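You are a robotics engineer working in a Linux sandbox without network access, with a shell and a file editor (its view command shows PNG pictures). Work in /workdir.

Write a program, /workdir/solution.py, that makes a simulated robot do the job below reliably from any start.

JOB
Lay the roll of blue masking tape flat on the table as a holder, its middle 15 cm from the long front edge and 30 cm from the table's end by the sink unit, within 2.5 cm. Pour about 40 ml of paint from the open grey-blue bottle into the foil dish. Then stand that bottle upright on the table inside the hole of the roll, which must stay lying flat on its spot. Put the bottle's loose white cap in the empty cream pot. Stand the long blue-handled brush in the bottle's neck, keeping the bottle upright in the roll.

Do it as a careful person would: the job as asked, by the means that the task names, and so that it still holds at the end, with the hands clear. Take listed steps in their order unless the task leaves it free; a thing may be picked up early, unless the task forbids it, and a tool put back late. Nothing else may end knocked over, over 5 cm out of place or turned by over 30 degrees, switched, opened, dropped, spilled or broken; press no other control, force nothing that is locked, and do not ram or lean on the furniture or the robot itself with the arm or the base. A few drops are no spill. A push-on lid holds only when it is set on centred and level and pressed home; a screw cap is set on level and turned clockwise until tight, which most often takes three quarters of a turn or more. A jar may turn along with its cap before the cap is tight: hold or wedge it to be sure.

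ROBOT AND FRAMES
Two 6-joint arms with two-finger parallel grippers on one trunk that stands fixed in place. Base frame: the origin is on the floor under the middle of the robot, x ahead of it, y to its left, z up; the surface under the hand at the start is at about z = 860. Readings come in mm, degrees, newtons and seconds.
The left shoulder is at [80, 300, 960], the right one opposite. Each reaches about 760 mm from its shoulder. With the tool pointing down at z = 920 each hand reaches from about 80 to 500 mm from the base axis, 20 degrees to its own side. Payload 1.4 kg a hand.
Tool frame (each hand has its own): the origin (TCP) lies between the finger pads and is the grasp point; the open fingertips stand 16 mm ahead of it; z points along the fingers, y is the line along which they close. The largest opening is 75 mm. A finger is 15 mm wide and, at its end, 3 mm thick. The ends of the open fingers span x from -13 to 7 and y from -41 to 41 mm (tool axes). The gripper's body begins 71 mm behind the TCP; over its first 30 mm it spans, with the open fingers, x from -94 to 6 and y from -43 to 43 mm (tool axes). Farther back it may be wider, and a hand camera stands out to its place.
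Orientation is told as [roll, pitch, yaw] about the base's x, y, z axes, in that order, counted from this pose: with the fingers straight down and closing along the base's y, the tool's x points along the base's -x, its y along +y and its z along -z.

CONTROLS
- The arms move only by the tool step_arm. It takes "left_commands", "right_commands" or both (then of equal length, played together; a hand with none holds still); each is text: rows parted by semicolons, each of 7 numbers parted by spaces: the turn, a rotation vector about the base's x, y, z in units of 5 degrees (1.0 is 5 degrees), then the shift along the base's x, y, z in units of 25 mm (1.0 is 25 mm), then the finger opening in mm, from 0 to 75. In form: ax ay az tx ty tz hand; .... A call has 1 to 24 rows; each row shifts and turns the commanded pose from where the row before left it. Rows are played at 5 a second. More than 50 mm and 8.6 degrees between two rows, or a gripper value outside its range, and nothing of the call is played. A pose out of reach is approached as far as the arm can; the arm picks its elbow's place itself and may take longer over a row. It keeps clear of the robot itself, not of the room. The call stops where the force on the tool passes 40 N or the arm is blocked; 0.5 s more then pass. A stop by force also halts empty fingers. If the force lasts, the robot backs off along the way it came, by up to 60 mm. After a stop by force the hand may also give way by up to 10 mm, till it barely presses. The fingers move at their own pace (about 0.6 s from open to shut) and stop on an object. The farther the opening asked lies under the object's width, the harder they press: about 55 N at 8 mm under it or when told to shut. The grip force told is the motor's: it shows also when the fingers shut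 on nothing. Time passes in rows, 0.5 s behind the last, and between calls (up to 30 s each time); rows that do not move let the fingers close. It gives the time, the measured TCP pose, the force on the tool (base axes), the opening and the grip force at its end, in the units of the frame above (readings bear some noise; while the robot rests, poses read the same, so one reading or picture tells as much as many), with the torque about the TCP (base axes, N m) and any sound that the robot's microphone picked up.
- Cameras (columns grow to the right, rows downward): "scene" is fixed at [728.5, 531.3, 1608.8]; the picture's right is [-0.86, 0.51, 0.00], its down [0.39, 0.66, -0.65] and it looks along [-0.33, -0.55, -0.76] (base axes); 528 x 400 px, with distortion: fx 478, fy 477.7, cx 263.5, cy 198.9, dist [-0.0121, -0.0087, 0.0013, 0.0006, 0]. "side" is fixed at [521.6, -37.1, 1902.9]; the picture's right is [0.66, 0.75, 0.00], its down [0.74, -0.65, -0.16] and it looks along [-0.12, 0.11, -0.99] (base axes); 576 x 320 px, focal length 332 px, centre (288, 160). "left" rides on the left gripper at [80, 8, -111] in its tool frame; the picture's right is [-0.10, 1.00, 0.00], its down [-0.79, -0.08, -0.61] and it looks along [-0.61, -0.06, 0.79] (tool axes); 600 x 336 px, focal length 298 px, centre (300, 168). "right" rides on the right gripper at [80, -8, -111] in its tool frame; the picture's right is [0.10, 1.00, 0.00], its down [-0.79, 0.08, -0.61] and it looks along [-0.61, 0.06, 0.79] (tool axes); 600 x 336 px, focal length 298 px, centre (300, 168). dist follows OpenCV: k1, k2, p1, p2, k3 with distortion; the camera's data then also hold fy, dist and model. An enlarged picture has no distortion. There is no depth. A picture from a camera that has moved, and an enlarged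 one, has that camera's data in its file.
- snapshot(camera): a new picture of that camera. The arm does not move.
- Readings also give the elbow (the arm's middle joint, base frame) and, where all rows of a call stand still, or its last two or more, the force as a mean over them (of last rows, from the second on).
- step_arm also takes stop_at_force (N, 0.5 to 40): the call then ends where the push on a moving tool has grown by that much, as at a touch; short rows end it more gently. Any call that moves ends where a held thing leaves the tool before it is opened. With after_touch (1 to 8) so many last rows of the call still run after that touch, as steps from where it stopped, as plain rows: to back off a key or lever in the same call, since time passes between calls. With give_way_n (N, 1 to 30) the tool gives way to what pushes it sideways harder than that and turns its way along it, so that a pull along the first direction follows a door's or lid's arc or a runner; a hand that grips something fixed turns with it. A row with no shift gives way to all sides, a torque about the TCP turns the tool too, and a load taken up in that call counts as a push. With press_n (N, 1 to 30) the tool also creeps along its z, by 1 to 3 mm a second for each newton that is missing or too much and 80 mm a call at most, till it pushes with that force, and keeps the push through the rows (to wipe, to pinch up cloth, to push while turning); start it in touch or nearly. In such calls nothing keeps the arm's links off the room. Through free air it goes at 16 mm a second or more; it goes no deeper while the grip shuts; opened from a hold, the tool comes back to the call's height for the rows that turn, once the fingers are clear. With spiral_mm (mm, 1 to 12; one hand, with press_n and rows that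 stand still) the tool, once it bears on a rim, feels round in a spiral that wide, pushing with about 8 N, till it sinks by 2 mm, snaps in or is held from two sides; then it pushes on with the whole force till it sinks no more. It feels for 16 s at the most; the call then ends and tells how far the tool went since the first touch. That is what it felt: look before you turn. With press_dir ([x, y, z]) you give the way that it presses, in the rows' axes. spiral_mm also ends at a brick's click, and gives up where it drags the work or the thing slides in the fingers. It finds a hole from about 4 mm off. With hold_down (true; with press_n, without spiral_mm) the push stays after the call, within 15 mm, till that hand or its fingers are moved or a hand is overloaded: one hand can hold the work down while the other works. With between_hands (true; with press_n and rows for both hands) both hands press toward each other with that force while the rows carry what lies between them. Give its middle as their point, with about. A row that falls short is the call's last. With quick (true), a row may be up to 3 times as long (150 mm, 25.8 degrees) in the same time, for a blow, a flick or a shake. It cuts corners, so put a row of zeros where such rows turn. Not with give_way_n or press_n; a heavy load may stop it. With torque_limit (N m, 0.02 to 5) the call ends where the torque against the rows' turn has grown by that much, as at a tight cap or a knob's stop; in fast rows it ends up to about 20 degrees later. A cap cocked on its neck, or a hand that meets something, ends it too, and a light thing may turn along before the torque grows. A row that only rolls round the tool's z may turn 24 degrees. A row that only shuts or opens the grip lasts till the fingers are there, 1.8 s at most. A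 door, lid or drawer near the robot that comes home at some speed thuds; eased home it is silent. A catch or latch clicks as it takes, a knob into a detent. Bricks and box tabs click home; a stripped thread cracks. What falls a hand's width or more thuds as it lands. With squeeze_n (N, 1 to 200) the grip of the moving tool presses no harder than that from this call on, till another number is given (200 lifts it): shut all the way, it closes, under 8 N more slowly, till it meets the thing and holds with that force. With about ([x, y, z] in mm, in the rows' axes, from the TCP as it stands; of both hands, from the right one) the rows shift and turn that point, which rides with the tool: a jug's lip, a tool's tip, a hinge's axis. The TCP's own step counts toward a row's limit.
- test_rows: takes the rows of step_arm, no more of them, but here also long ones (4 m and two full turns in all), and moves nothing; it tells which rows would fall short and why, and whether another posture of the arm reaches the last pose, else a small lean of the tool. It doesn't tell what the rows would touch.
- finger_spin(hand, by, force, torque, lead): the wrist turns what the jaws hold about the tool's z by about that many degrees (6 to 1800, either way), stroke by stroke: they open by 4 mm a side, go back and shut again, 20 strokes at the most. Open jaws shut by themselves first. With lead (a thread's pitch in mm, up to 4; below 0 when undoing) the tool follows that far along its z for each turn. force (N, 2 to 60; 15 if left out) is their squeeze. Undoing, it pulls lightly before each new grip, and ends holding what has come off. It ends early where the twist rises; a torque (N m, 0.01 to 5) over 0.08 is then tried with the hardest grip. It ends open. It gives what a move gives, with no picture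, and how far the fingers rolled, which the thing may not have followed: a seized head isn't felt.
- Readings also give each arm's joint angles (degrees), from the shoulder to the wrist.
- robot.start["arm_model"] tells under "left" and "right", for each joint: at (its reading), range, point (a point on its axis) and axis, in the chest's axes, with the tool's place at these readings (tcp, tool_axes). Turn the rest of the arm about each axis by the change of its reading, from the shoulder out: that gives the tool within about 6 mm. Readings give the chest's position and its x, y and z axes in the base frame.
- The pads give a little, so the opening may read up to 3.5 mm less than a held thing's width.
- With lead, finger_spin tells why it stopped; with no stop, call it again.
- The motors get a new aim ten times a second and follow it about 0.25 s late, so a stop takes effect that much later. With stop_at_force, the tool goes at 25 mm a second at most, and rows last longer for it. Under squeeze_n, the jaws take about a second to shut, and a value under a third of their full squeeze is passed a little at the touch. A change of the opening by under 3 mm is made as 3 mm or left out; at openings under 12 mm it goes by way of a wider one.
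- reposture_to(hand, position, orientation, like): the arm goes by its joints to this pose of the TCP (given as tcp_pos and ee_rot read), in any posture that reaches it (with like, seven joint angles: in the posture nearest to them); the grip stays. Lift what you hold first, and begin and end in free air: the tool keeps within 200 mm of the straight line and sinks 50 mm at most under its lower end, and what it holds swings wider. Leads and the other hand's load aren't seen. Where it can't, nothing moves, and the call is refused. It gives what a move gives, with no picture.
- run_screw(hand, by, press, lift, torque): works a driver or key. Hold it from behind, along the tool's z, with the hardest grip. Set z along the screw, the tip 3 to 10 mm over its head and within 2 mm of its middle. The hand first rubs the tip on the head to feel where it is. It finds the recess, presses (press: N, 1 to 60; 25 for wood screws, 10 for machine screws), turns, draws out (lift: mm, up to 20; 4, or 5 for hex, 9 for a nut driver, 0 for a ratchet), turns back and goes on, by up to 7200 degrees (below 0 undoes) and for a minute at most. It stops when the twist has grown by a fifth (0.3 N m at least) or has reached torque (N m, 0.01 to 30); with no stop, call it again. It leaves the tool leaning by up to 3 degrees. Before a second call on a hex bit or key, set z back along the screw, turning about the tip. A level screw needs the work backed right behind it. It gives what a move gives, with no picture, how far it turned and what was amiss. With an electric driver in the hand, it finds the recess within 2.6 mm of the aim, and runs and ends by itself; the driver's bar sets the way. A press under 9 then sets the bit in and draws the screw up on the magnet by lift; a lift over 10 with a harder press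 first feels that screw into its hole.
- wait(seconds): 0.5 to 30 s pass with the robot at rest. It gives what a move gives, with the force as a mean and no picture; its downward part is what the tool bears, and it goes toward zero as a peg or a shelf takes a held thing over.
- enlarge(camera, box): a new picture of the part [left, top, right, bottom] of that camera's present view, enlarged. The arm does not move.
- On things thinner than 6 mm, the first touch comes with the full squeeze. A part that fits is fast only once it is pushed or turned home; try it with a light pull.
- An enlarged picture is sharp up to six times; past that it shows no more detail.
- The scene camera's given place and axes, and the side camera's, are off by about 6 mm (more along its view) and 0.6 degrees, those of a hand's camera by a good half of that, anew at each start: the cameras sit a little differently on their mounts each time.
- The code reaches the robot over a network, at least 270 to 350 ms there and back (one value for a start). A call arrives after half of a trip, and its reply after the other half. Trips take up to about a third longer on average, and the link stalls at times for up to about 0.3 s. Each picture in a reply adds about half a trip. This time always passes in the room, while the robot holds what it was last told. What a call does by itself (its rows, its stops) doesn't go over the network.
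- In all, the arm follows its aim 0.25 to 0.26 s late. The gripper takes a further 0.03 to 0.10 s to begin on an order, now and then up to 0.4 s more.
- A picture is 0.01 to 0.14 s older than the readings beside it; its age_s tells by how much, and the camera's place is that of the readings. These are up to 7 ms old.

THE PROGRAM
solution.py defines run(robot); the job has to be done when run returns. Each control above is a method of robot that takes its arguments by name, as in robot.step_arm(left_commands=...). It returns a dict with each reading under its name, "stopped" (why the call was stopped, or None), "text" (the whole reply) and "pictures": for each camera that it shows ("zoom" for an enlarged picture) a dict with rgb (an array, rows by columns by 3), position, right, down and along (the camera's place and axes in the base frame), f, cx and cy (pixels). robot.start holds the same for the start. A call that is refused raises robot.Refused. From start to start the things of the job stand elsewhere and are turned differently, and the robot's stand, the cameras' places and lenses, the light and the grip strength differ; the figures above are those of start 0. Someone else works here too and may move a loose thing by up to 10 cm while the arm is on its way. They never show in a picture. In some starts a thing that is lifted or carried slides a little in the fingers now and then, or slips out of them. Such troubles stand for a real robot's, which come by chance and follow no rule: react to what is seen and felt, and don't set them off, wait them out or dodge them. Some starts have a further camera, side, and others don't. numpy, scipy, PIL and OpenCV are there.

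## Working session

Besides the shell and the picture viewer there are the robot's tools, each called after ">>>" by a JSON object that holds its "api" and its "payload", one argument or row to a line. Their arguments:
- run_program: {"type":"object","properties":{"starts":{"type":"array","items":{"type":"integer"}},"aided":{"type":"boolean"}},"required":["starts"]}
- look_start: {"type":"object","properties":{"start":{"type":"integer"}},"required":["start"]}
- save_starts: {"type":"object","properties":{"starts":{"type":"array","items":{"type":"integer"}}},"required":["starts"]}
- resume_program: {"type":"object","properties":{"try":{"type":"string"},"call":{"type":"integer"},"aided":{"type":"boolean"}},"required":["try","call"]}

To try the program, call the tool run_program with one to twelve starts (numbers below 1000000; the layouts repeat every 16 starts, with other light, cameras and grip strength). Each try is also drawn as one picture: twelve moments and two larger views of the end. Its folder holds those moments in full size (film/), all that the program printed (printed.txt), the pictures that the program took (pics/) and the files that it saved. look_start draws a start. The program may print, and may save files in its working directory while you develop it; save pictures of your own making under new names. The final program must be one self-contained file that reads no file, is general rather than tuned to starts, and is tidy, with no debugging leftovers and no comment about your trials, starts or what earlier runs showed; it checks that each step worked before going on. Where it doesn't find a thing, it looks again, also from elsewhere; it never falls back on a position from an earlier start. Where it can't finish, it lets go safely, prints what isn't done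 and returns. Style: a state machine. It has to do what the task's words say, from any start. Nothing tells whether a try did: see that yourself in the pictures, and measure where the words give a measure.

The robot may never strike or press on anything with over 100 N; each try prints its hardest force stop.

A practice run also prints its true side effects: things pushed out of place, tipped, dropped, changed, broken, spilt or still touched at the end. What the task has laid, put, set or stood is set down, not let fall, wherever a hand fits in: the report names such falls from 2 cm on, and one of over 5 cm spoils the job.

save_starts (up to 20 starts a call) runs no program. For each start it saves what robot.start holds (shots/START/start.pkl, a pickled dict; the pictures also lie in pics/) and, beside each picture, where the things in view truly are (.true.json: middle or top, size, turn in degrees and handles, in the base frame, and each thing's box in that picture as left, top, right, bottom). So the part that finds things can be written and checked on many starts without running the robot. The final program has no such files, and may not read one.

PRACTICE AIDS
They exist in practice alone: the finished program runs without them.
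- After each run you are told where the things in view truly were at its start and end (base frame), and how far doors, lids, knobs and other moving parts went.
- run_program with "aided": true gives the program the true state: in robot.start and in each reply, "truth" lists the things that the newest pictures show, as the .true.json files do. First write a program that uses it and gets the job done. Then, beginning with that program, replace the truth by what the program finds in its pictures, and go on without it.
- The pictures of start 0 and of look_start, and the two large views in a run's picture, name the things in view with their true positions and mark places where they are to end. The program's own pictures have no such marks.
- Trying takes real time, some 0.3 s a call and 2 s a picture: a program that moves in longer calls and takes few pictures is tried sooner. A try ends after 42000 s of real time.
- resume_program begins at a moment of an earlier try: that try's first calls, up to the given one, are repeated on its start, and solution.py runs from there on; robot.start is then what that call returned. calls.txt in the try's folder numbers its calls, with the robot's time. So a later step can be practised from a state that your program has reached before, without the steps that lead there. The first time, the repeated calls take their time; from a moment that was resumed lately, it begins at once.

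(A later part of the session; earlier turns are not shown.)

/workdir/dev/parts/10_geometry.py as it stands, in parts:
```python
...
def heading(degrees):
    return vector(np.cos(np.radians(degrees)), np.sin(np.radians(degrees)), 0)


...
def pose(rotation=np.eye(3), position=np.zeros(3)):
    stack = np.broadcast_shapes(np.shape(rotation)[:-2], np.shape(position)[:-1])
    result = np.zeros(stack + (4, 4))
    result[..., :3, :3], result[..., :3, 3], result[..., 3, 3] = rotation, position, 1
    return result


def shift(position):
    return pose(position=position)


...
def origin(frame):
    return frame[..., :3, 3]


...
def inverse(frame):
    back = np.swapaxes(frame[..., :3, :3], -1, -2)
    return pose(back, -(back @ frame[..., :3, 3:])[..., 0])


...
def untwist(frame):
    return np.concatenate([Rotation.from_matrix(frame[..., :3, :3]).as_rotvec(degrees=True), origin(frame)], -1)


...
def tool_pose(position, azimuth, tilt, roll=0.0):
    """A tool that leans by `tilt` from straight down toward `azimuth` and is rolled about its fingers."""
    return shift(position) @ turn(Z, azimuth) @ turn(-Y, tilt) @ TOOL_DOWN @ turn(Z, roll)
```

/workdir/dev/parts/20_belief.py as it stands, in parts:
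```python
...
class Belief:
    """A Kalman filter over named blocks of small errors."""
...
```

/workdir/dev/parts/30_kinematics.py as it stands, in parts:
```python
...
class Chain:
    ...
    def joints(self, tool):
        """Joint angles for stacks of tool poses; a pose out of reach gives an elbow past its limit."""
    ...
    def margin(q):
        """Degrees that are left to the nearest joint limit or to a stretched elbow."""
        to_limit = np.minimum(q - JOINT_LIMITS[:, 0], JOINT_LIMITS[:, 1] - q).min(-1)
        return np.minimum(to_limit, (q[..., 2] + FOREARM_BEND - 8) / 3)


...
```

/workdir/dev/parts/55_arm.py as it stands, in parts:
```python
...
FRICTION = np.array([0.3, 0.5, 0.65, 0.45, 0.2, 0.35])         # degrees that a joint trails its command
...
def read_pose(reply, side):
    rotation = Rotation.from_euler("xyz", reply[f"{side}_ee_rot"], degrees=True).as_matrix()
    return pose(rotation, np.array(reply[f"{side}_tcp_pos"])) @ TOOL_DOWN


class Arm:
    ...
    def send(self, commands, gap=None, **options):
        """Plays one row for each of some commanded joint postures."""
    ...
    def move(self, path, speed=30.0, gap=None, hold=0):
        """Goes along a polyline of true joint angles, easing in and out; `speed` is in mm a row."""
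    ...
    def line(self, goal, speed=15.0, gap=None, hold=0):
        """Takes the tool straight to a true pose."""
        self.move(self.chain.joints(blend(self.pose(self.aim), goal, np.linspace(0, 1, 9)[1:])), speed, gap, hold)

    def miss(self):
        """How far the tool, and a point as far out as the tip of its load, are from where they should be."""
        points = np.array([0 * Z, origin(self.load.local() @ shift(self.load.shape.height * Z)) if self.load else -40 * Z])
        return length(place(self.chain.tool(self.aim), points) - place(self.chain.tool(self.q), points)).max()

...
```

```bash
cd /workdir/dev; cat parts/50_vision.py; cat dbg.py; cat exp1.py; cat build.py ed.py
```

```text
# ----------------------------------------------------------------------------------------------------
# Pictures and fits
# ----------------------------------------------------------------------------------------------------

def blur(image, sigma):
    return cv2.GaussianBlur(image, (0, 0), sigma)


def edge_directions(image):
    """The direction of the edge at each pixel as a doubled angle, of length 1 at a strong edge."""
    gx, gy = (np.atleast_3d(cv2.Sobel(image, -1, *order)) / 4 for order in ((1, 0), (0, 1)))
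    xx, yy, xy = (gx * gx).sum(2), (gy * gy).sum(2), (gx * gy).sum(2)
    return blur(np.dstack([xx - yy, 2 * xy]) / (xx + yy + 30)[..., None], 0.9)


def camera_pose(picture):
    axes = np.array([picture["right"], picture["down"], picture["along"]], float).T
    return pose(Rotation.from_matrix(axes).as_matrix(), np.array(picture["position"], float))


class Layer:
    """A picture, shrunk by a whole factor, and the maps that fits read from it."""

    def __init__(self, rgb, free, shrink):
        size = (rgb.shape[1] // shrink, rgb.shape[0] // shrink)
        self.scale = np.array(size) / rgb.shape[1::-1]
        self.shrink = shrink
        self.rgb = cv2.resize(rgb.astype(np.float32), size, interpolation=cv2.INTER_AREA)
        self.free = cv2.resize(free.astype(np.float32), size, interpolation=cv2.INTER_AREA)[..., None] > 0.5

    @cached_property
    def lab(self):
        return blur(cv2.cvtColor(self.rgb / 255, cv2.COLOR_RGB2Lab), 0.7)

    @cached_property
    def grain(self):
        """Near 1 on the fine, bright texture of fluted foil."""
        light = np.log(self.rgb.mean(2) + 15)
        busy = blur(ramp(np.abs(blur(light, 0.4) - blur(light, 1.3)), 0.015, 0.07), 1.3)
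        disc = cv2.getStructuringElement(cv2.MORPH_ELLIPSE, (5, 5))
        return blur(cv2.erode(cv2.morphologyEx(ramp(busy, 0.15, 0.6), cv2.MORPH_CLOSE, disc), disc), 0.8)

    @cached_property
    def outlines(self):
        return edge_directions(self.lab)

    @cached_property
    def grain_outlines(self):
        return edge_directions(40 * self.grain)

    @cached_property
    def cues(self):
        """How much each pixel looks BLUE, NAVY, CREAM, PALE, TEAL, ORANGE and like the GRAIN of fluted foil."""
        r, g, b = np.moveaxis(blur(self.rgb, 0.6), 2, 0)
        most, least = np.maximum(np.maximum(r, g), b), np.minimum(np.minimum(r, g), b)
        yellow = (g - b - np.abs(r - g) / 2) / (most + 20)
        warmth = np.log((r + 12) / (b + 12))
        blueness = (b - (r + g) / 2) / (b + 20)
        return np.dstack([
            ramp(blueness, 0.1, 0.28),
            ramp((b - g) / (b + 20), 0.42, 0.55),
            ramp(yellow, 0.0, 0.1) * ramp(yellow, 0.6, 0.45),
            ramp(np.sqrt(least), 6, 14) * ramp((most - least) / (most + 20), 0.4, 0.25),
            ramp((np.minimum(g, b) - r) / (most + 12), 0.02, 0.14),
            ramp(warmth - blur(warmth, 3), 0.05, 0.3) * ramp(warmth, 0.1, 0.5),
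            self.grain,
        ]) * self.free

    def read(self, image, pixels):
        """Interpolates a map of this layer at pixels of the full picture."""
        flat = ((pixels.reshape(-1, 2) + 0.5) * self.scale - 0.5).astype(np.float32)
        rows = np.resize(flat, (len(flat) // 1024 + 1, 1024, 2))
        values = cv2.remap(image, rows, None, cv2.INTER_LINEAR, borderMode=cv2.BORDER_REPLICATE)
        return values.reshape((-1,) + image.shape[2:])[:len(flat)].reshape(pixels.shape[:-1] + image.shape[2:])

    def colour(self, pixels, cues):
        index = np.clip((pixels + 0.5) * self.scale, 0, np.array(self.rgb.shape[1::-1]) - 1).astype(int)
        return self.cues[index[..., 1], index[..., 0], cues]

    def agreement(self, outlines, pixels, normals):
        """1 where an edge with that normal runs through a pixel, -1 where one runs across it."""
        doubled = np.stack([normals[..., 0] ** 2 - normals[..., 1] ** 2, 2 * normals[..., 0] * normals[..., 1]], -1)
        return np.sum(self.read(outlines, pixels) * doubled, -1)

    def edges(self, image, pixels, normals, window):
        """How far along each normal the likeliest edge of a map lies, and how strong it is."""
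        steps = np.arange(-window - 2, window + 3)
        along = normals[:, None, ::-1] * [1, -1]
        cut = sum(self.read(image, pixels[:, None] + self.shrink * (steps[:, None] * normals[:, None] + aside * along))
                  for aside in (-1.5, 0, 1.5)) / 3
        slope = length((cut[:, 2:] - cut[:, :-2]).reshape(len(cut), len(steps) - 2, -1))
        before, here, after = slope[:, :-2], slope[:, 1:-1], slope[:, 2:]
        merit = ((here >= before) & (here > after)) * np.minimum(here, 20) * np.exp(-(steps[2:-2] / window) ** 2)
        best = np.arange(len(cut)), merit.argmax(1)
        fraction = (before - after)[best] / np.minimum(2 * (before - 2 * here + after)[best], -1e-6)
        return (steps[2:-2][best[1]] + np.clip(fraction, -0.5, 0.5)) * self.shrink, here[best] * (merit[best] > 0)


class View:
    """A picture of a hand's camera, with the posture that it was taken in."""

    def __init__(self, picture, arm):
        self.arm, self.rgb, self.focal = arm, picture["rgb"], picture["f"]
        self.centre = np.array([picture["cx"], picture["cy"]]) - 0.5
        self.size = np.array(self.rgb.shape[1::-1])
        self.q = arm.chain.joints(camera_pose(picture) @ inverse(arm.camera.offset))
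        self.free = self.past_fingers(arm.gap)
        self.layers = {}

    def past_fingers(self, gap):
        """The pixels that the hand itself does not hide."""
        pieces = [finger[k:k + 2].reshape(-1, 3) for finger in finger_corners(gap) for k in range(len(finger) - 1)]
        pieces.append(vector(*grid([-94, 7], [-60, 60], [-66, -90])))
        hidden = np.zeros(self.rgb.shape[:2], np.uint8)
        for piece in pieces:
            pixels = self.project(place(inverse(self.arm.camera.local()), piece))
            cv2.fillConvexPoly(hidden, cv2.convexHull(pixels.astype(np.int32)), 1)
        free = cv2.distanceTransform(1 - hidden, cv2.DIST_L2, 3) > 0.025 * self.focal
        return np.pad(free[2:-2, 2:-2], 2)

    def layer(self, shrink):
        if shrink not in self.layers:
            self.layers[shrink] = Layer(self.rgb, self.free, shrink)
        return self.layers[shrink]

    def layer_for(self, distance, pixels_per_mm):
        return self.layer(int(np.clip(round(self.focal / distance / pixels_per_mm), 1, 6)))

    def pose(self):
        return self.arm.pose(self.q) @ self.arm.camera.local()

    def errors(self, frame):
        return {**self.arm.errors(frame, self.q), self.arm.camera.name: adjoint(self.pose(), frame)}

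    def project(self, seen):
        """Pixels of points that are given in the camera's frame."""
        return self.centre + self.focal * seen[..., :2] / np.maximum(seen[..., 2:], 1)

    def shows(self, points, past_fingers=True):
        """Whether points of the room lie in the picture."""
        seen = place(inverse(self.pose()), points)
        pixels = self.project(seen)
        index = np.clip(np.round(pixels), 0, self.size - 1).astype(int)
        inside = (seen[:, 2] > 30) & np.all(np.abs(pixels - self.size / 2) < self.size / 2 - 3, -1)
        return inside & (self.free[index[:, 1], index[:, 0]] | (not past_fingers))

    def edge_pixels(self, relative, points, tangents):
        """Pixels and normals of edge points of a frame whose pose from the camera is `relative`."""
        pixels = self.project(place(relative, points))
        along = unit(self.project(place(relative, points + 0.1 * tangents)) - pixels)
        return pixels, along[..., ::-1] * [1, -1]

    def pixel_motion(self, relative, points):
        """How the pixels of points move with a twist of their frame, by point, pixel axis and twist axis."""
        nudged = place(relative @ twist(0.01 * np.eye(6)), points)
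        return np.moveaxis(self.project(nudged) - self.project(place(relative, points)), 0, -1) / 0.01


class Fit:
    """The twist that lays a shape best onto a picture, given its expected pose and the spread of that."""

    def __init__(self, view, shape, expected, spread, visible):
        self.view, self.shape, self.visible, self.spread = view, shape, visible, spread
        self.expected, self.relative = expected, inverse(view.pose()) @ expected
        self.distance = length(place(self.relative, shape.height / 2 * Z[None])[0])
        self.coarse = view.layer_for(self.distance, 1.0)
        self.twist, self.information = np.zeros(6), np.zeros((6, 6))
        self.quality = self.colour = self.outline = 0.0
        self.aim(self.coarse)

    @property
    def pose(self):
        return self.expected @ twist(self.twist)

    def aim(self, layer):
        """Lays out the template for the present twist and notes which parts of it are in plain view."""
        self.now = self.relative @ twist(self.twist)
        step = 3 * layer.shrink * self.distance / self.view.focal
        self.template = template = self.shape.template(origin(inverse(self.now)), step)
        shown = self.visible(place(self.pose, np.vstack([template.points, template.rib_points, template.spots])))
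        self.edge_shown, self.rib_shown, self.spot_shown = np.split(
            shown, np.cumsum([len(template.points), len(template.rib_points)]))
        self.share = self.edge_shown.mean()

    def scores(self, twists):
        """Colour and outline scores (1 is perfect) of the template under each of some further twists."""
        template, view, layer, moved = self.template, self.view, self.coarse, self.now @ twist(twists)

        def agreement(outlines, points, tangents, shown):
            normals = view.edge_pixels(self.now, points[shown], tangents[shown])[1]
            return layer.agreement(outlines, view.project(place(moved, points[shown])), normals).mean(-1)

        outline = agreement(layer.grain_outlines if self.shape.ribs else layer.outlines,
                            template.points, template.tangents, self.edge_shown)
        if self.rib_shown.any():
            outline = (outline + agreement(layer.outlines, template.rib_points, template.rib_tangents, self.rib_shown)) / 2
        if not len(template.spots):
            return outline, outline
        weights = template.weights * self.spot_shown
        colour = layer.colour(view.project(place(moved, template.spots)), template.cues) @ weights
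        return colour / max(weights[weights > 0].sum(), 0.3), outline

    def search(self, spread):
        """Tries twists on grids along the directions of `spread` that move the picture most."""
        variances, directions = np.linalg.eigh(spread)
        root = directions * np.sqrt(np.maximum(variances, 0))
        motion = self.view.pixel_motion(self.now, self.template.points[self.edge_shown]) @ root
        _, pixels, modes = np.linalg.svd(motion.reshape(-1, 6) / np.sqrt(len(motion)), full_matrices=False)
        modes, pixels = modes @ root.T, pixels / self.coarse.shrink + 1e-6
        best = np.zeros(6)
        for pair, reach in (((0, 1), 3.5), ((2, 3), 3), ((0, 1), 1), ((2, 4), 1.5), ((0, 1), 0.4)):
            counts = [int(np.clip(reach * pixels[k] / 1.3, 0 if pixels[k] < 0.4 else 2, 22)) for k in pair]
            trials = np.tile(best, ((2 * counts[0] + 1) * (2 * counts[1] + 1), 1))
            trials[:, pair] += np.transpose(grid(*[np.arange(-n, n + 1) * reach / max(n, 1) for n in counts]))
            colour, outline = self.scores(trials @ modes)
            best = trials[np.argmax(0.5 * colour + outline - 0.004 * np.sum(trials ** 2, 1))]
        self.twist = self.twist + best @ modes

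    def refine(self):
        """Gauss-Newton steps on the distances between the template's edges and the picture's."""
        prior = np.linalg.inv(self.spread)
        fine = self.coarse if self.shape.ribs else self.view.layer_for(self.distance, 3.0)
        for layer, window in ((self.coarse, 4), (self.coarse, 3), (self.coarse, 2), (fine, 3), (fine, 2), (fine, 2)):
            self.aim(layer)
            if self.edge_shown.sum() < 8:
                return
            points = self.template.points[self.edge_shown]
            pixels, normals = self.view.edge_pixels(self.now, points, self.template.tangents[self.edge_shown])
            misses, strengths = layer.edges(40 * layer.grain if self.shape.ribs else layer.lab, pixels, normals, window)
            rows = np.einsum("np,npk->nk", normals, self.view.pixel_motion(self.now, points))
            step = np.zeros(6)
            for _ in range(3):
                left = (misses - rows @ step) / layer.shrink
                weights = ramp(strengths, 1, 10) / (1 + (left / (0.3 * window)) ** 2) / layer.shrink ** 2
                self.information = rows.T @ (weights[:, None] * rows)
                step = np.linalg.solve(self.information + prior, rows.T @ (weights * misses) - prior @ self.twist)
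            self.twist = self.twist + step

    def run(self, spread):
        if self.edge_shown.sum() >= 8 and self.share > 0.15:
            self.search(spread)
            self.refine()
            self.aim(self.coarse)
        if self.edge_shown.sum() >= 8 and self.share > 0.2:
            self.colour, self.outline = (score[0] for score in self.scores(np.zeros((1, 6))))
            self.quality = np.sqrt(max(self.colour, 0) * max(self.outline, 0)) * min(1.0, 0.5 + 0.75 * self.share)
        return self


def likely_poses(view, thing, top, spots, count):
    """The resting poses over some spots of the table at which a picture's colours suit a thing best."""
    shape, to_camera = thing.shape, inverse(view.pose()) @ top.pose()
    eye = origin(inverse(to_camera))
    seen = place(to_camera, spots + min(shape.height / 2, shape.radius) * Z)
    pixels = view.project(seen)
    inside = (seen[:, 2] > 40) & np.all(np.abs(pixels - view.size / 2) < view.size / 2 + 20, -1)
    if not inside.any():
        return []
    layer = view.layer_for(np.median(length(seen[inside])), 1.0)
    if shape.lying:
        spots = spots[inside & (layer.colour(pixels, BLUE) > 0.5)]
        around = view.project(place(to_camera, (spots[:, None] + 14 * heading(np.arange(0, 360, 30))).reshape(-1, 3)))
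        spots = spots[layer.colour(around, BLUE).reshape(-1, 12).mean(1) < 0.45][:1500]
        which, yaws = grid(np.arange(len(spots)), np.arange(0, 360, 3))
        groups = [(thing.resting_pose(spots[which.astype(int)], yaws), np.array([-400.0, 0, shape.height / 2]))]
    else:
        spots = spots[inside]
        band = np.digitize(np.degrees(np.arcsin(unit(eye - spots)[:, 2])), [35, 55])
        groups = [(thing.resting_pose(spots[band == k], bearing(eye - spots[band == k])), 400 * heading(rise)[[0, 2, 1]])
                  for k, rise in enumerate((27, 45, 66))]
    scores = []
    for poses, typical_eye in groups:
        template = Template(shape, typical_eye, 8.0)
        for part in np.array_split(poses, len(poses) // 5000 + 1):
            pixels = view.project(place(to_camera @ part, template.spots))
            scores.append(layer.colour(pixels, template.cues) @ template.weights)
    poses, scores = np.concatenate([poses for poses, _ in groups]), np.concatenate(scores)
    ends = place(poses, np.array([0 * Z, shape.height * Z]))
    result = []
    while len(result) < count and len(scores) and scores.max() > 0.15:
        best = scores.argmax()
        result.append(poses[best])
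        scores[length(ends - ends[best]).max(1) < 25] = 0
    return result


import sys; sys.path.insert(0,'/workdir/dev')
import build; build.write()
from sol import *
import pickle,glob,time
from mont import mont
np.set_printoptions(precision=2,suppress=True,linewidth=200)
NAMES={'tape':'masking tape','bottle':'paint bottle','dish':'foil dish','cap':'paint bottle cap','pot':'mixing pot','brush':'art brush'}
def draw(im,fit,col=(0,255,0),k=1,spots=False):
    v=fit.view; t=fit.template
    for u,s in zip(v.project(place(fit.now,t.points)),fit.edge_shown):
        if s and np.abs(u).max()<3000: cv2.circle(im,tuple(int(round((a+.5)*k-.5)) for a in u),0 if k<3 else 1,col,-1)
    if spots:
      for u,s,w in zip(v.project(place(fit.now,t.spots)),fit.spot_shown,t.weights):
        if s: cv2.circle(im,tuple(int(round((a+.5)*k-.5)) for a in u),1,(0,255,255) if w>0 else (255,0,255),-1)
def bgr(v,k=1): return cv2.resize(np.ascontiguousarray(v.rgb[...,::-1]),None,fx=k,fy=k,interpolation=cv2.INTER_CUBIC)
def crop(fit,label='',size=250,gain=1.0):
    v=fit.view; u=v.project(place(fit.now,fit.template.points)); c=(u.min(0)+u.max(0))/2; h=np.ptp(u,axis=0).max()*.6+8; k=size/2/h
    M=np.array([[k,0,size/2-k*c[0]],[0,k,size/2-k*c[1]]]); im=cv2.warpAffine(bgr(v),M,(size,size),flags=cv2.INTER_CUBIC)
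    im=(255*(im/255.)**gain).astype(np.uint8)
    for p,s in zip(u,fit.edge_shown):
        if s: cv2.circle(im,tuple(int(round(a)) for a in M@[*p,1]),1,(0,255,0),-1)
    cv2.putText(im,label,(2,12),0,.42,(0,255,255),1); return im
def sub(f,a,b,n=1):
    f='/workdir/dev/parts/'+f if '/' not in f else f
    s=open(f).read(); assert a in s,(f,a); open(f,'w').write(s.replace(a,b) if n==0 else s.replace(a,b,n))
class Fake:
    def __init__(s,start): s.start=start
def run(robot):
    import sys; sys.stdout=open('out.txt','w',buffering=1); np.set_printoptions(precision=2,suppress=True,linewidth=200)
    b=Belief(); a=Arm(robot,'right',b); rng=np.random.default_rng(0)
    a.line(shift(np.array([-30,0,130.]))@a.pose(),30,gap=0)
    for k in range(10):
        while True:
            T=tool_pose(a.chain.root+heading(az:=rng.uniform(-30,0))*rng.uniform(300,600)+rng.uniform(60,200)*Z,az,rng.uniform(20,90),rng.uniform(-60,60)); q=a.chain.joints(T)
            if a.chain.margin(q)>5: break
        a.move(q[None],33); print('move',a.miss().round(1),a.aim-a.q)
        a.line(T@shift(25*Z) if a.chain.margin(a.chain.joints(T@shift(25*Z)))>3 else T@shift(-25*Z),10,hold=1); print('line',a.miss().round(1),a.aim-a.q)
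        for i in range(4):
            if a.miss()>.6: a.settle(.6,1); print('   ',a.miss().round(1),a.aim-a.q,a.trim)
    T=tool_pose(np.array([480,-520,950.]),-25,25); a.move(a.chain.joints(T)[None],33); a.line(shift(-55*Z)@T); a.settle()
    def show(tag,r): print(tag,origin(a.chain.tool(a.q)),'cmd',origin(a.command),r['stopped'],r['right_ft_force'],[l for l in r['text'].split('\n') if not l.startswith(('left','right','chest'))])
    P=a.chain.joints(shift(-np.arange(55,130,4.)[:,None]*Z)@T)
    show('touch',a.drive(P,stop_at_force=4))
    for k in range(3):
        r=robot.step_arm(right_commands='0 0 0 0 0 1 0;0 0 0 0 0 0 0'); a.note(r); show('up25',r)
    r=robot.reposture_to(hand='right',position=[470,-510,960],orientation=r['right_ee_rot']); a.note(r); show('repost',r)
    r=robot.step_arm(right_commands='0 0 0 0 0 0 0;0 0 0 0 0 0 0'); a.note(r); show('still',r)
    r=robot.step_arm(right_commands=';'.join(['0 0 0 0 0 1 0']*12)); a.note(r); show('far up',r)
    r=robot.step_arm(right_commands=';'.join(['0 0 0 0 0 -1 0']*4)); a.note(r); show('down 100',r)
import glob,sys
def source(): return ''.join(open(f).read() for f in sorted(glob.glob('/workdir/dev/parts/[0-9]*.py'))).rstrip('\n')+'\n'
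def write():
    s=source(); open('/workdir/dev/sol.py','w').write(s); return s
if __name__=='__main__':
    s=write()
    if len(sys.argv)>1 and sys.argv[1]=='final': open('/workdir/solution.py','w').write(s)
    elif len(sys.argv)>1: open('/workdir/solution.py','w').write(s+'\n\n'+open('/workdir/dev/harness.py').read()+''.join('\n'+open(f).read() for f in sys.argv[1:] if f!='dev'))
import glob
def sub(f,a,b,n=1):
    f=glob.glob('/workdir/dev/parts/'+f+'*')[0] if '/' not in f else f
    s=open(f).read(); assert a in s,(f,a); open(f,'w').write(s.replace(a,b) if n==0 else s.replace(a,b,n))
def between(f,a,b,new):
    f=glob.glob('/workdir/dev/parts/'+f+'*')[0]; s=open(f).read(); i=s.index(a); j=s.index(b,i+1) if b else len(s); open(f,'w').write(s[:i]+new+s[j:])
```

View /workdir/start0/pics/000_scene.png

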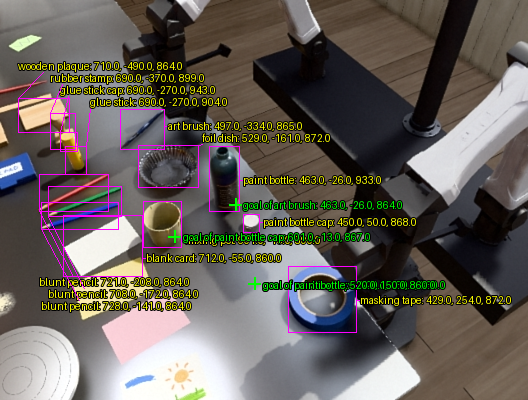

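```bash
cd /workdir; cat runs/008_start3/out.txt | cut -c1-260 | head -90; ls runs; cat dev/tr.py
```

```text
move 3.1 [ 0.06 -0.19 -0.37  0.15 -0.07 -0.07]
line 2.7 [-0.27  0.19 -0.6   0.34 -0.08 -0.44]
    1.8 [ 0.22 -0.03  0.01 -0.19  0.04  0.31] [-0.14  0.19 -0.3   0.17 -0.04 -0.22]
    2.3 [-0.15 -0.02 -0.07  0.57  0.02 -0.03] [-0.03  0.19 -0.3   0.07 -0.04 -0.07]
    0.7 [ 0.13 -0.09  0.11 -0.05  0.08 -0.25] [-0.1   0.19 -0.37  0.36 -0.04 -0.07]
    3.1 [-0.13  0.   -0.08 -0.6  -0.12  0.3 ] [-0.03  0.15 -0.31  0.36 -0.   -0.19]
move 4.7 [-0.33 -0.09 -0.38 -0.15 -0.18 -0.17]
line 1.3 [-0.07 -0.04  0.2  -0.31  0.18  0.04]
    3.0 [ 0.13 -0.05 -0.41  0.36 -0.2  -0.1 ] [-0.05  0.07 -0.04 -0.15  0.18 -0.08]
    2.7 [-0.18 -0.08 -0.1  -0.21 -0.02  0.05] [ 0.01  0.07 -0.25  0.03  0.08 -0.14]
    3.9 [ 0.17 -0.03  0.37  0.29  0.14  0.31] [-0.08  0.03 -0.34 -0.08  0.08 -0.14]
    1.9 [-0.23  0.01 -0.05 -0.25 -0.26 -0.41] [ 0.01  0.03 -0.16  0.07  0.15  0.02]
move 2.3 [ 0.35  0.24 -0.18  0.24  0.05  0.31]
line 5.4 [-0.17 -0.17 -0.43 -0.24 -0.    0.11]
    2.4 [ 0.09  0.27 -0.1   0.34 -0.32 -0.26] [-0.08 -0.08 -0.27 -0.22  0.05  0.11]
    2.1 [-0.14 -0.23  0.26  0.08  0.22  0.1 ] [-0.04  0.06 -0.37 -0.04 -0.11 -0.02]
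    3.5 [ 0.35  0.52 -0.76  0.19  0.03 -0.32] [-0.11 -0.05 -0.24  0.03  0.    0.03]
    1.4 [ 0.06 -0.08 -0.18  0.19  0.03  0.15] [ 0.07  0.2  -0.62  0.22  0.   -0.13]
move 1.8 [-0.17  0.76 -1.31  0.75 -0.29  0.11]
line 3.0 [-0.16  0.2   0.07 -0.02 -0.09  0.11]
    7.7 [ 0.19 -0.23 -0.59 -0.22  0.21 -0.1 ] [-0.07  0.23 -0.06  0.03 -0.05  0.09]
    4.0 [-0.09  0.24 -0.52  1.32 -0.14  0.08] [ 0.02  0.12 -0.35 -0.08  0.06  0.04]
    3.0 [ 0.35 -0.16  0.79 -0.88  0.46 -0.19] [-0.02  0.24 -0.87  0.58 -0.01  0.08]
    4.4 [-0.12  0.05 -0.88  0.51 -0.26  0.12] [ 0.16  0.16 -0.47  0.14  0.22 -0.02]
move 2.8 [-0.02 -0.13 -0.49  0.52 -0.05  0.05]
line 1.9 [-0.21 -0.07  0.14 -0.47 -0.03  0.05]
    1.7 [ 0.15  0.07 -0.28  0.31 -0.1   0.13] [-0.09 -0.02  0.02 -0.45  0.02 -0.  ]
    2.2 [-0.19  0.08 -0.01 -0.33  0.11 -0.14] [-0.01  0.02 -0.12 -0.3  -0.03  0.07]
    4.0 [ 0.19 -0.03  0.16  0.58  0.02  0.13] [-0.1   0.1  -0.12 -0.46  0.03 -0.  ]
    1.6 [-0.07 -0.12 -0.09  0.06  0.03 -0.19] [-0.01  0.1  -0.04 -0.17  0.03  0.06]
move 3.3 [ 0.03 -0.06  0.38  0.1  -0.11 -0.05]
line 1.6 [ 0.12 -0.03 -0.17  0.1  -0.    0.11]
    2.8 [-0.26 -0.19  0.24 -0.3   0.1  -0.13] [ 0.06  0.06 -0.19 -0.05  0.02  0.09]
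    2.6 [ 0.25 -0.05 -0.31  0.26  0.13  0.13] [-0.08 -0.04 -0.07 -0.2   0.07  0.03]
    1.6 [-0.23 -0.08  0.23 -0.05 -0.31 -0.06] [ 0.05 -0.04 -0.22 -0.07  0.2   0.09]
    4.4 [ 0.29 -0.05 -0.42 -0.01  0.23 -0.3 ] [-0.06 -0.12 -0.11 -0.07  0.05  0.09]
move 1.2 [-0.02 -0.16  0.05 -0.02  0.18 -0.11]
line 2.7 [ 0.16  0.27 -0.85  0.54  0.19 -0.15]
    2.0 [-0.17 -0.23  0.07 -0.27 -0.05  0.22] [ 0.07  0.25 -0.45  0.26  0.1  -0.13]
    1.4 [ 0.07  0.07 -0.33  0.28 -0.24 -0.28] [-0.02  0.13 -0.41  0.12  0.1  -0.02]
    1.9 [-0.15 -0.04  0.28 -0.11  0.11  0.05] [ 0.01  0.17 -0.58  0.26 -0.02 -0.16]
    3.5 [ 0.28 -0.29 -0.18  0.35  0.02  0.27] [-0.06  0.17 -0.44  0.2   0.04 -0.16]
move 1.6 [-0.03 -0.08  0.49 -0.44 -0.01 -0.13]
line 5.7 [-0.21  0.03 -1.26  0.78 -0.08 -0.18]
    1.7 [ 0.14  0.08 -0.25 -0.07 -0.    0.1 ] [-0.12  0.05 -0.76  0.45 -0.03 -0.14]
    4.6 [-0.23 -0.15  0.91 -0.11 -0.02 -0.27] [-0.06  0.13 -1.01  0.42 -0.03 -0.09]
    0.8 [ 0.14  0.13 -0.28  0.25  0.09  0.06] [-0.17  0.06 -0.55  0.3  -0.03 -0.22]
    0.8 [-0.14 -0.03  0.21 -0.25 -0.2   0.29] [-0.1   0.12 -0.7   0.43  0.02 -0.22]
move 3.1 [ 0.25 -0.19  0.19  0.48  0.15  0.17]
line 2.9 [ 0.12  0.28 -0.89  0.33  0.01  0.12]
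    1.9 [-0.2  -0.43  0.86 -0.62  0.03 -0.37] [ 0.05  0.3  -0.53  0.22  0.    0.03]
    3.0 [ 0.09 -0.17 -0.38  0.46  0.07  0.01] [-0.05  0.08 -0.09 -0.09  0.   -0.15]
    3.9 [-0.13  0.04  0.79 -0.74  0.1   0.24] [-0.01 -0.08 -0.28  0.14  0.03 -0.15]
    2.5 [ 0.26  0.12 -0.42  0.32 -0.09  0.12] [-0.07 -0.08  0.11 -0.24  0.13 -0.03]
move 2.4 [-0.44 -0.11 -0.05 -0.06 -0.3  -0.17]
line 2.6 [ 0.42 -0.25  0.19 -0.27  0.12 -0.1 ]
    0.9 [-0.09  0.2  -0.53  0.67 -0.03  0.2 ] [ 0.2  -0.14  0.12 -0.32  0.09 -0.1 ]
    1.3 [ 0.14  0.02  0.16 -0.47 -0.04 -0.13] [ 0.16 -0.04 -0.15  0.02  0.09  0.  ]
    2.7 [-0.37 -0.09 -0.45  0.58 -0.18  0.22] [ 0.23 -0.04 -0.07 -0.21  0.09 -0.07]
    2.1 [-0.02  0.01  0.37 -0.25 -0.21 -0.17] [ 0.04 -0.09 -0.3   0.07 -0.01  0.05]
touch [ 483.  -522.1  896.4] cmd [ 476.31 -521.    816.21] stopped in row 2 (right hand): the force on the tool changed by as much as was asked; the commanded pose now lies on the row's line, as far along as the tool got [-0.5, 0.7, -0.5] ['t: 119.3', "stopped
up25 [ 482.6 -522.   914.5] cmd [ 476.31 -521.    816.21] None [-1.4, 1.7, -1.1] ['t: 120.6']
up25 [ 482.3 -522.1  936.9] cmd [ 476.31 -521.    816.21] None [-4.3, 3.0, -3.7] ['t: 121.9']
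up25 [ 483.2 -522.3  964.2] cmd [ 476.31 -521.    816.21] None [-1.0, 0.6, -1.9] ['t: 123.1']
repost [ 470.  -511.4  956.1] cmd [ 476.31 -521.    816.21] None [7.1, -4.6, 1.9] ['t: 124.3']
still [ 470.  -511.3  955.9] cmd [ 476.31 -521.    816.21] None [4.8, -3.0, 2.7] ['t: 125.6']
far up [ 468.1 -509.2 1075.8] cmd [ 476.31 -521.    816.21] None [1.0, 0.0, -0.6] ['t: 127.4']
down 100 [ 469.7 -510.   968. ] cmd [ 476.31 -521.    816.21] None [8.4, -5.0, 3.7] ['t: 129.1']
002_start0
004_start3
005_start3
006_start3
007_start100
007_start101
007_start104
007_start105
007_start108
007_start109
007_start111
007_start96
007_start97
007_start98
008_start3
import json,pickle,sys,glob,os
import numpy as np
def truth(s):
    T={}
    for f in glob.glob(f'/workdir/shots/{s}/pics/*.true.json'):
        for t in json.load(open(f))['things']:
            T.setdefault(t['name'],t)
    return T
if __name__=='__main__':
  for s in sys.argv[1:]:
    T=truth(s); d=pickle.load(open(f'/workdir/shots/{s}/start.pkl','rb'))
    o=f'{s:>3} '
    for n in ['steel table','masking tape','paint bottle','foil dish','paint bottle cap','mixing pot','art brush']:
        t=T.get(n)
        if t is None: o+=' --'; continue
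        c=t.get('centre',t.get('top'))
        o+=f" {n.split()[-1]}({c[0]:.0f},{c[1]:.0f},{c[2]:.0f}"+(f",y{t['yaw']:.0f})" if n in('steel table','art brush') else ')')
    print(o)
    print('     ',[T[n]['size'] for n in ['masking tape','paint bottle','foil dish','paint bottle cap','mixing pot','art brush','paint blue'] if n in T], T.get('paint blue',{}).get('top'))
    print('     ',list(d['pictures']),d['left_tcp_pos'],d['right_tcp_pos'],d['pictures']['scene']['position'],d['pictures']['scene']['f'],d['pictures']['scene']['rgb'].shape,d['pictures']['left']['f'],d['pictures']['left']['rgb'].shape)
```

```bash
cd /workdir/dev; cat > exp2.py <<'EOF'
def run(robot):
    import sys; sys.stdout=open('out.txt','w',buffering=1); np.set_printoptions(precision=2,suppress=True,linewidth=200)
    b=Belief(); a=Arm(robot,'right',b); rng=np.random.default_rng(0)
    a.line(shift(np.array([-30,0,130.]))@a.pose(),30,gap=0)
    def A(share,gain):
        error=a.aim-a.q
        lead=np.where(np.abs(error)>.08,np.sign(error)*FRICTION*share,a.lead)
        old=a.lead+a.trim
        a.trim=a.trim+np.where(lead*a.lead>0,error*gain+a.lead-lead,error*.3)*(np.abs(error)>.08)
        a.lead=lead
        a.send(a.aim+old+np.array([.4,.75,1,1,1])[:,None]*(a.lead+a.trim-old))
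    def B(seq):
        a.lead=np.zeros(6)
        a.send(a.aim+a.trim+np.array(seq)[:,None]*FRICTION*[1,1,-1,1,1,1])
    for k in range(9):
        while True:
            T=tool_pose(a.chain.root+heading(az:=rng.uniform(-30,0))*rng.uniform(400,650)+rng.uniform(60,200)*Z,az,rng.uniform(20,90),rng.uniform(-60,60)); q=a.chain.joints(T)
            if a.chain.margin(q)>5 and a.chain.margin(a.chain.joints(shift(30*Z)@T))>3: break
        for mode in 'ABC':
            a.trim=np.zeros(6); a.move(a.chain.joints(shift(30*Z)@T)[None],33); a.line(T,10,hold=1); o=[a.miss()]; e=[]
            for i in range(4):
                if mode=='A': A(.6,.8)
                else:
                    if i: a.trim=a.trim+.8*(a.aim-a.q)
                    B([1.6,1.6,-1.3,-1.3,1,1,-.75,-.75,.5,.5,-.25,0] if mode=='B' else [1.5,-1.5,1.3,-1.1,.9,-.7,.5,-.25,0])
                o.append(a.miss()); e.append(a.aim-a.q)
            print(mode,np.array(o),e[0],e[-1],a.trim)
EOF
python build.py exp2.py
```

```text
(no output)
```

>>> {"api": "run_program", "payload": {
  "starts": [5],
  "aided": true
}}

```text
start 5: the program ran to its end; ended at 390 s after 163 calls; force stops 0; side effects: none; picture: runs/009_start5/film.png
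truly, at the start (base frame, mm): masking tape middle [566.0, 180.0, 872.0], turned 101.0 degrees; steel table top [880.0, -300.0, 860.0], turned -180.0 degrees; paint bottle middle [519.0, -68.0, 933.0], turned -123.0 degrees; foil dish middle [487.0, -190.0, 872.0], turned -103.0 degrees; paint bottle cap middle [500.0, 0.0, 868.0], turned -180.0 degrees; mixing pot middle [615.0, -56.0, 890.0], turned 42.0 degrees; art brush middle [512.0, -399.0, 865.0], turned 112.0 degrees; paint blue top [519.0, -68.0, 864.0], turned -123.0 degrees; glue stick middle [740.0, -320.0, 904.0], turned -90.0 degrees; glue stick cap middle [740.0, -320.0, 943.0], turned -90.0 degrees; flower painting middle [755.0, 320.0, 860.0], turned -169.0 degrees; rubber stamp middle [740.0, -420.0, 899.0], turned -102.0 degrees; blunt pencil middle [758.0, -222.0, 864.0], turned -91.0 degrees; blunt pencil middle [771.0, -258.0, 864.0], turned -82.0 degrees; sun painting middle [770.0, 205.0, 860.0], turned 172.0 degrees; blunt pencil middle [778.0, -191.0, 864.0], turned -97.0 degrees
truly, at the end (base frame, mm): masking tape middle [566.0, 180.0, 872.0], turned 101.0 degrees; steel table top [880.0, -300.0, 860.0], turned -180.0 degrees; paint bottle middle [519.0, -68.0, 933.0], turned -123.0 degrees; foil dish middle [487.0, -190.0, 872.0], turned -103.0 degrees; paint bottle cap middle [500.0, 0.0, 868.0], turned -180.0 degrees; mixing pot middle [615.0, -56.0, 890.0], turned 42.0 degrees; art brush middle [512.0, -399.0, 865.0], turned 112.0 degrees; paint blue top [519.0, -68.0, 864.0], turned -123.0 degrees; glue stick cap middle [740.0, -320.0, 943.0], turned -90.0 degrees; rubber stamp middle [740.0, -420.0, 899.0], turned -102.0 degrees; glue stick middle [740.0, -320.0, 904.0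], turned -90.0 degrees; wooden plaque middle [760.0, -540.0, 864.0], turned -180.0 degrees; flower painting middle [755.0, 320.0, 860.0], turned -169.0 degrees; wooden stirrer middle [800.0, -610.0, 861.0], turned 176.0 degrees; sun painting middle [770.0, 205.0, 860.0], turned 172.0 degrees; blunt pencil middle [771.0, -258.0, 864.0], turned -82.0 degrees
truly, parts that move: ink pad lid turns from 0 (shut) to 115 (open) degrees: -0 at the start, -0 to -0 on the way, -0 at the end
```

```bash
cd /workdir; cat runs/009_start5/out.txt | sort -s -k1,1
```

```text
A [6.17 1.34 1.58 3.81 2.86] [-0.02 -0.18  0.51 -0.32  0.1  -0.11] [-0.09  0.2   0.14 -0.02 -0.1   0.09] [ 0.06 -0.31 -0.06 -0.09  0.11 -0.09]
A [2.69 1.15 1.87 0.89 0.8 ] [-0.04  0.09 -0.35  0.3   0.06 -0.07] [ 0.    0.1  -0.31  0.3  -0.11 -0.  ] [-0.02 -0.21 -0.24 -0.02  0.02  0.  ]
A [2.11 1.46 1.97 1.16 2.67] [ 0.09 -0.07 -0.03  0.2  -0.17  0.15] [-0.08 -0.06  0.36 -0.06  0.1  -0.1 ] [-0.01 -0.11 -0.04 -0.25  0.09 -0.02]
A [3.74 2.23 2.75 2.79 1.39] [-0.07 -0.33  0.14 -0.04 -0.1  -0.14] [ 0.12 -0.07  0.11 -0.25 -0.02  0.08] [ 0.06 -0.79  0.34  0.32  0.18 -0.08]
A [5.35 1.59 0.64 5.   0.95] [ 0.26  0.4  -0.84  0.76  0.3   0.16] [-0.02  0.01 -0.14  0.13 -0.34 -0.04] [ 0.04 -0.83  0.87 -0.31  0.53  0.01]
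A [3.74 4.51 2.52 1.34 1.7 ] [ 0.   -0.75  0.16  0.04  0.05  0.27] [-0.06  0.1   0.15 -0.11  0.11  0.01] [ 0.09 -1.11  0.97 -0.38  0.2   0.12]
A [5.37 2.35 1.71 2.54 3.17] [ 0.13 -0.36  0.17  0.08  0.11  0.21] [ 0.04  0.53 -0.31  0.1  -0.21 -0.14] [ 0.42 -1.42  0.99 -0.53  0.35  0.49]
A [3.89 6.55 7.   4.63 2.25] [ 0.13 -0.68  0.15 -0.09  0.46 -0.18] [-0.13  0.04  0.13  0.12 -0.11  0.06] [ 0.2  -1.6   1.33 -0.74  0.51 -0.09]
A [7.16 2.03 0.85 0.49 0.6 ] [ 0.03 -0.38  0.31 -0.05  0.22 -0.18] [-0.04  0.03 -0.01  0.09 -0.14 -0.15] [ 0.08 -1.54  1.4  -0.79  0.43 -0.02]
B [4.26 1.65 0.97 0.52 0.97] [ 0.11 -0.23  0.14 -0.06  0.08 -0.03] [ 0.04  0.11 -0.1   0.19  0.15 -0.07] [ 0.03 -0.2   0.14 -0.2   0.02  0.07]
B [2.64 1.09 0.87 1.71 0.81] [ 0.02 -0.06  0.01 -0.1   0.33 -0.  ] [ 0.04  0.05 -0.35  0.54  0.28  0.09] [-0.08 -0.28  0.26 -0.42 -0.02 -0.05]
B [1.63 2.37 0.85 0.47 1.43] [ 0.07 -0.48  0.37 -0.25  0.36 -0.07] [-0.08  0.09 -0.37  0.32  0.01 -0.09] [ 0.1  -0.51  0.42 -0.41  0.27  0.04]
B [1.7  3.32 1.45 1.91 1.06] [-0.06 -0.52  0.35 -0.28 -0.03  0.11] [-0.22  0.12 -0.1   0.11 -0.5   0.04] [ 0.16 -0.67  0.58 -0.27  0.34  0.01]
B [4.92 3.92 1.17 0.66 1.56] [ 0.   -1.    0.97 -0.43 -0.11  0.05] [ 0.09 -0.08  0.26  0.09  0.24 -0.11] [ 0.07 -1.14  1.54 -0.87  0.02  0.17]
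B [3.24 3.08 1.76 0.63 1.34] [ 0.22 -0.75  0.7  -0.23  0.46  0.15] [-0.01 -0.18  0.15  0.18 -0.02  0.3 ] [ 0.16 -0.8   0.72 -0.37  0.19 -0.09]
B [5.51 4.   3.61 1.92 0.65] [ 0.25 -1.02  1.21 -0.38  0.06  0.08] [-0.03 -0.15  0.23 -0.14  0.13  0.12] [ 0.22 -0.97  0.92 -0.2   0.03  0.18]
B [3.51 4.56 5.25 1.61 1.28] [ 0.12 -1.04  1.56 -0.84  0.54  0.04] [-0.07 -0.06  0.09  0.25 -0.34 -0.04] [ 0.19 -1.42  1.51 -0.93  0.5  -0.01]
B [6.05 5.34 4.56 1.02 2.8 ] [ 0.16 -1.19  1.33 -0.34  0.44  0.03] [0.07 0.14 0.04 0.27 0.18 0.11] [ 0.11 -1.44  1.33 -0.67  0.31 -0.03]
C [5.36 2.67 3.   0.82 2.26] [ 0.05 -0.38  0.31 -0.43  0.07  0.04] [-0.01  0.12  0.24 -0.36  0.2  -0.05] [-0.11 -0.41 -0.19  0.12 -0.21 -0.05]
C [2.07 1.48 0.76 0.88 0.48] [ 0.09 -0.32  0.26 -0.34  0.32  0.03] [-0.05 -0.14  0.16 -0.11 -0.12 -0.11] [-0.14 -0.43  0.23 -0.08 -0.11 -0.04]
C [2.09 1.8  2.92 1.58 0.49] [ 0.06 -0.38  0.39 -0.08 -0.06 -0.03] [ 0.03 -0.02  0.2  -0.27  0.08  0.13] [ 0.01 -0.76  0.45 -0.19  0.11 -0.02]
C [0.92 2.96 2.99 1.02 2.34] [ 0.07 -0.48  0.3  -0.16  0.22 -0.15] [-0.04 -0.03  0.26  0.09 -0.2   0.12] [ 0.03 -0.82  0.36 -0.11  0.11 -0.07]
C [5.25 4.03 1.29 1.44 0.42] [ 0.11 -1.28  1.63 -0.74  0.25  0.18] [-0.02 -0.02  0.02  0.09 -0.11 -0.29] [ 0.04 -1.49  1.69 -0.91  0.14  0.32]
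C [3.08 3.48 2.16 1.34 0.81] [ 0.1  -0.91  0.93 -0.38  0.15  0.05] [-0.05 -0.1  -0.09  0.24 -0.3   0.03] [ 0.22 -1.2   0.83 -0.16  0.4   0.19]
C [5.13 4.76 0.97 1.16 1.41] [ 0.2  -1.22  1.26 -0.49  0.13  0.22] [-0.06  0.08 -0.43  0.23 -0.22  0.07] [ 0.39 -1.3   1.7  -0.66  0.46  0.15]
C [3.41 3.87 3.43 4.03 2.37] [ 0.2  -0.8   1.23 -0.55  0.23  0.06] [ 0.16 -0.13 -0.04 -0.15  0.49 -0.07] [ 0.16 -1.5   1.65 -0.75  0.14  0.04]
C [6.52 6.7  2.22 1.14 0.33] [ 0.09 -1.41  1.46 -0.64  0.26 -0.05] [-0.04  0.05 -0.01 -0.07 -0.06  0.12] [ 0.09 -1.52  1.39 -0.48  0.29 -0.  ]
```

```bash
cd /workdir/dev; cat > exp2.py <<'EOF'
def run(robot):
    import sys; sys.stdout=open('out.txt','w',buffering=1); np.set_printoptions(precision=2,suppress=True,linewidth=200)
    b=Belief(); a=Arm(robot,'right',b); rng=np.random.default_rng(0)
    a.line(shift(np.array([-30,0,130.]))@a.pose(),30,gap=0)
    def B(tag,n=1):
        for _ in range(n):
            a.lead=np.zeros(6)
            r=a.send(a.aim+np.array([1.6,1.6,-1.3,-1.3,1,1,-.75,-.75,.5,.5,-.25,0])[:,None]*FRICTION*[1,1,-1,1,1,1])
            M=read_pose(r,'right'); print(tag,origin(M)-origin(a.command),untwist(M@inverse(a.command))[:3],a.q-a.aim,r['right_ft_force'],r['t'])
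    q0=a.chain.joints(tool_pose(a.chain.root+heading(-10)*520+100*Z,-10,45,20))
    a.move(q0[None],33); B('first',12)
    for k in range(8):
        while True:
            T=tool_pose(a.chain.root+heading(az:=rng.uniform(-30,0))*rng.uniform(400,650)+rng.uniform(60,200)*Z,az,rng.uniform(20,90),rng.uniform(-60,60)); q=a.chain.joints(T)
            if a.chain.margin(q)>5 and a.chain.margin(a.chain.joints(shift(30*Z)@T))>3: break
        a.move(q[None],33); B('   away'); a.move(q0[None],33); B('back',2)
    robot.wait(seconds=30);robot.wait(seconds=30);robot.wait(seconds=30);B('waited',3)
EOF
python build.py exp2.py
```

```text
(no output)
```

>>> {"api": "run_program", "payload": {
  "starts": [5],
  "aided": true
}}

```text
start 5: the program ran to its end; ended at 274 s after 60 calls; force stops 0; side effects: none; picture: runs/010_start5/film.png
truly, at the start (base frame, mm): masking tape middle [566.0, 180.0, 872.0], turned 101.0 degrees; steel table top [880.0, -300.0, 860.0], turned -180.0 degrees; paint bottle middle [519.0, -68.0, 933.0], turned -123.0 degrees; foil dish middle [487.0, -190.0, 872.0], turned -103.0 degrees; paint bottle cap middle [500.0, 0.0, 868.0], turned -180.0 degrees; mixing pot middle [615.0, -56.0, 890.0], turned 42.0 degrees; art brush middle [512.0, -399.0, 865.0], turned 112.0 degrees; paint blue top [519.0, -68.0, 864.0], turned -123.0 degrees; glue stick middle [740.0, -320.0, 904.0], turned -90.0 degrees; glue stick cap middle [740.0, -320.0, 943.0], turned -90.0 degrees; flower painting middle [755.0, 320.0, 860.0], turned -169.0 degrees; rubber stamp middle [740.0, -420.0, 899.0], turned -102.0 degrees; blunt pencil middle [758.0, -222.0, 864.0], turned -91.0 degrees; blunt pencil middle [771.0, -258.0, 864.0],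 turned -82.0 degrees; sun painting middle [770.0, 205.0, 860.0], turned 172.0 degrees; blunt pencil middle [778.0, -191.0, 864.0], turned -97.0 degrees
truly, at the end (base frame, mm): masking tape middle [566.0, 180.0, 872.0], turned 101.0 degrees; steel table top [880.0, -300.0, 860.0], turned -180.0 degrees; paint bottle middle [519.0, -68.0, 933.0], turned -123.0 degrees; foil dish middle [487.0, -190.0, 872.0], turned -103.0 degrees; paint bottle cap middle [500.0, 0.0, 868.0], turned -180.0 degrees; mixing pot middle [615.0, -56.0, 890.0], turned 42.0 degrees; art brush middle [512.0, -399.0, 865.0], turned 112.0 degrees; paint blue top [519.0, -68.0, 864.0], turned -123.0 degrees; glue stick cap middle [740.0, -320.0, 943.0], turned -90.0 degrees; glue stick middle [740.0, -320.0, 904.0], turned -90.0 degrees; rubber stamp middle [740.0, -420.0, 899.0], turned -102.0 degrees; blunt pencil middle [771.0, -258.0, 864.0], turned -82.0 degrees; wooden plaque middle [760.0, -540.0, 864.0], turned -180.0 degrees; blunt pencil middle [758.0, -222.0, 864.0], turned -91.0 degrees; blunt pencil middle [778.0, -191.0, 864.0], turned -97.0 degrees; ink pad lid middle [880.0, -374.0, 876.0], turned to -0.0 degrees (shut 0.0, open 115.0)
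truly, parts that move: ink pad lid turns from 0 (shut) to 115 (open) degrees: -0 at the start, -0 to -0 on the way, -0 at the end
```

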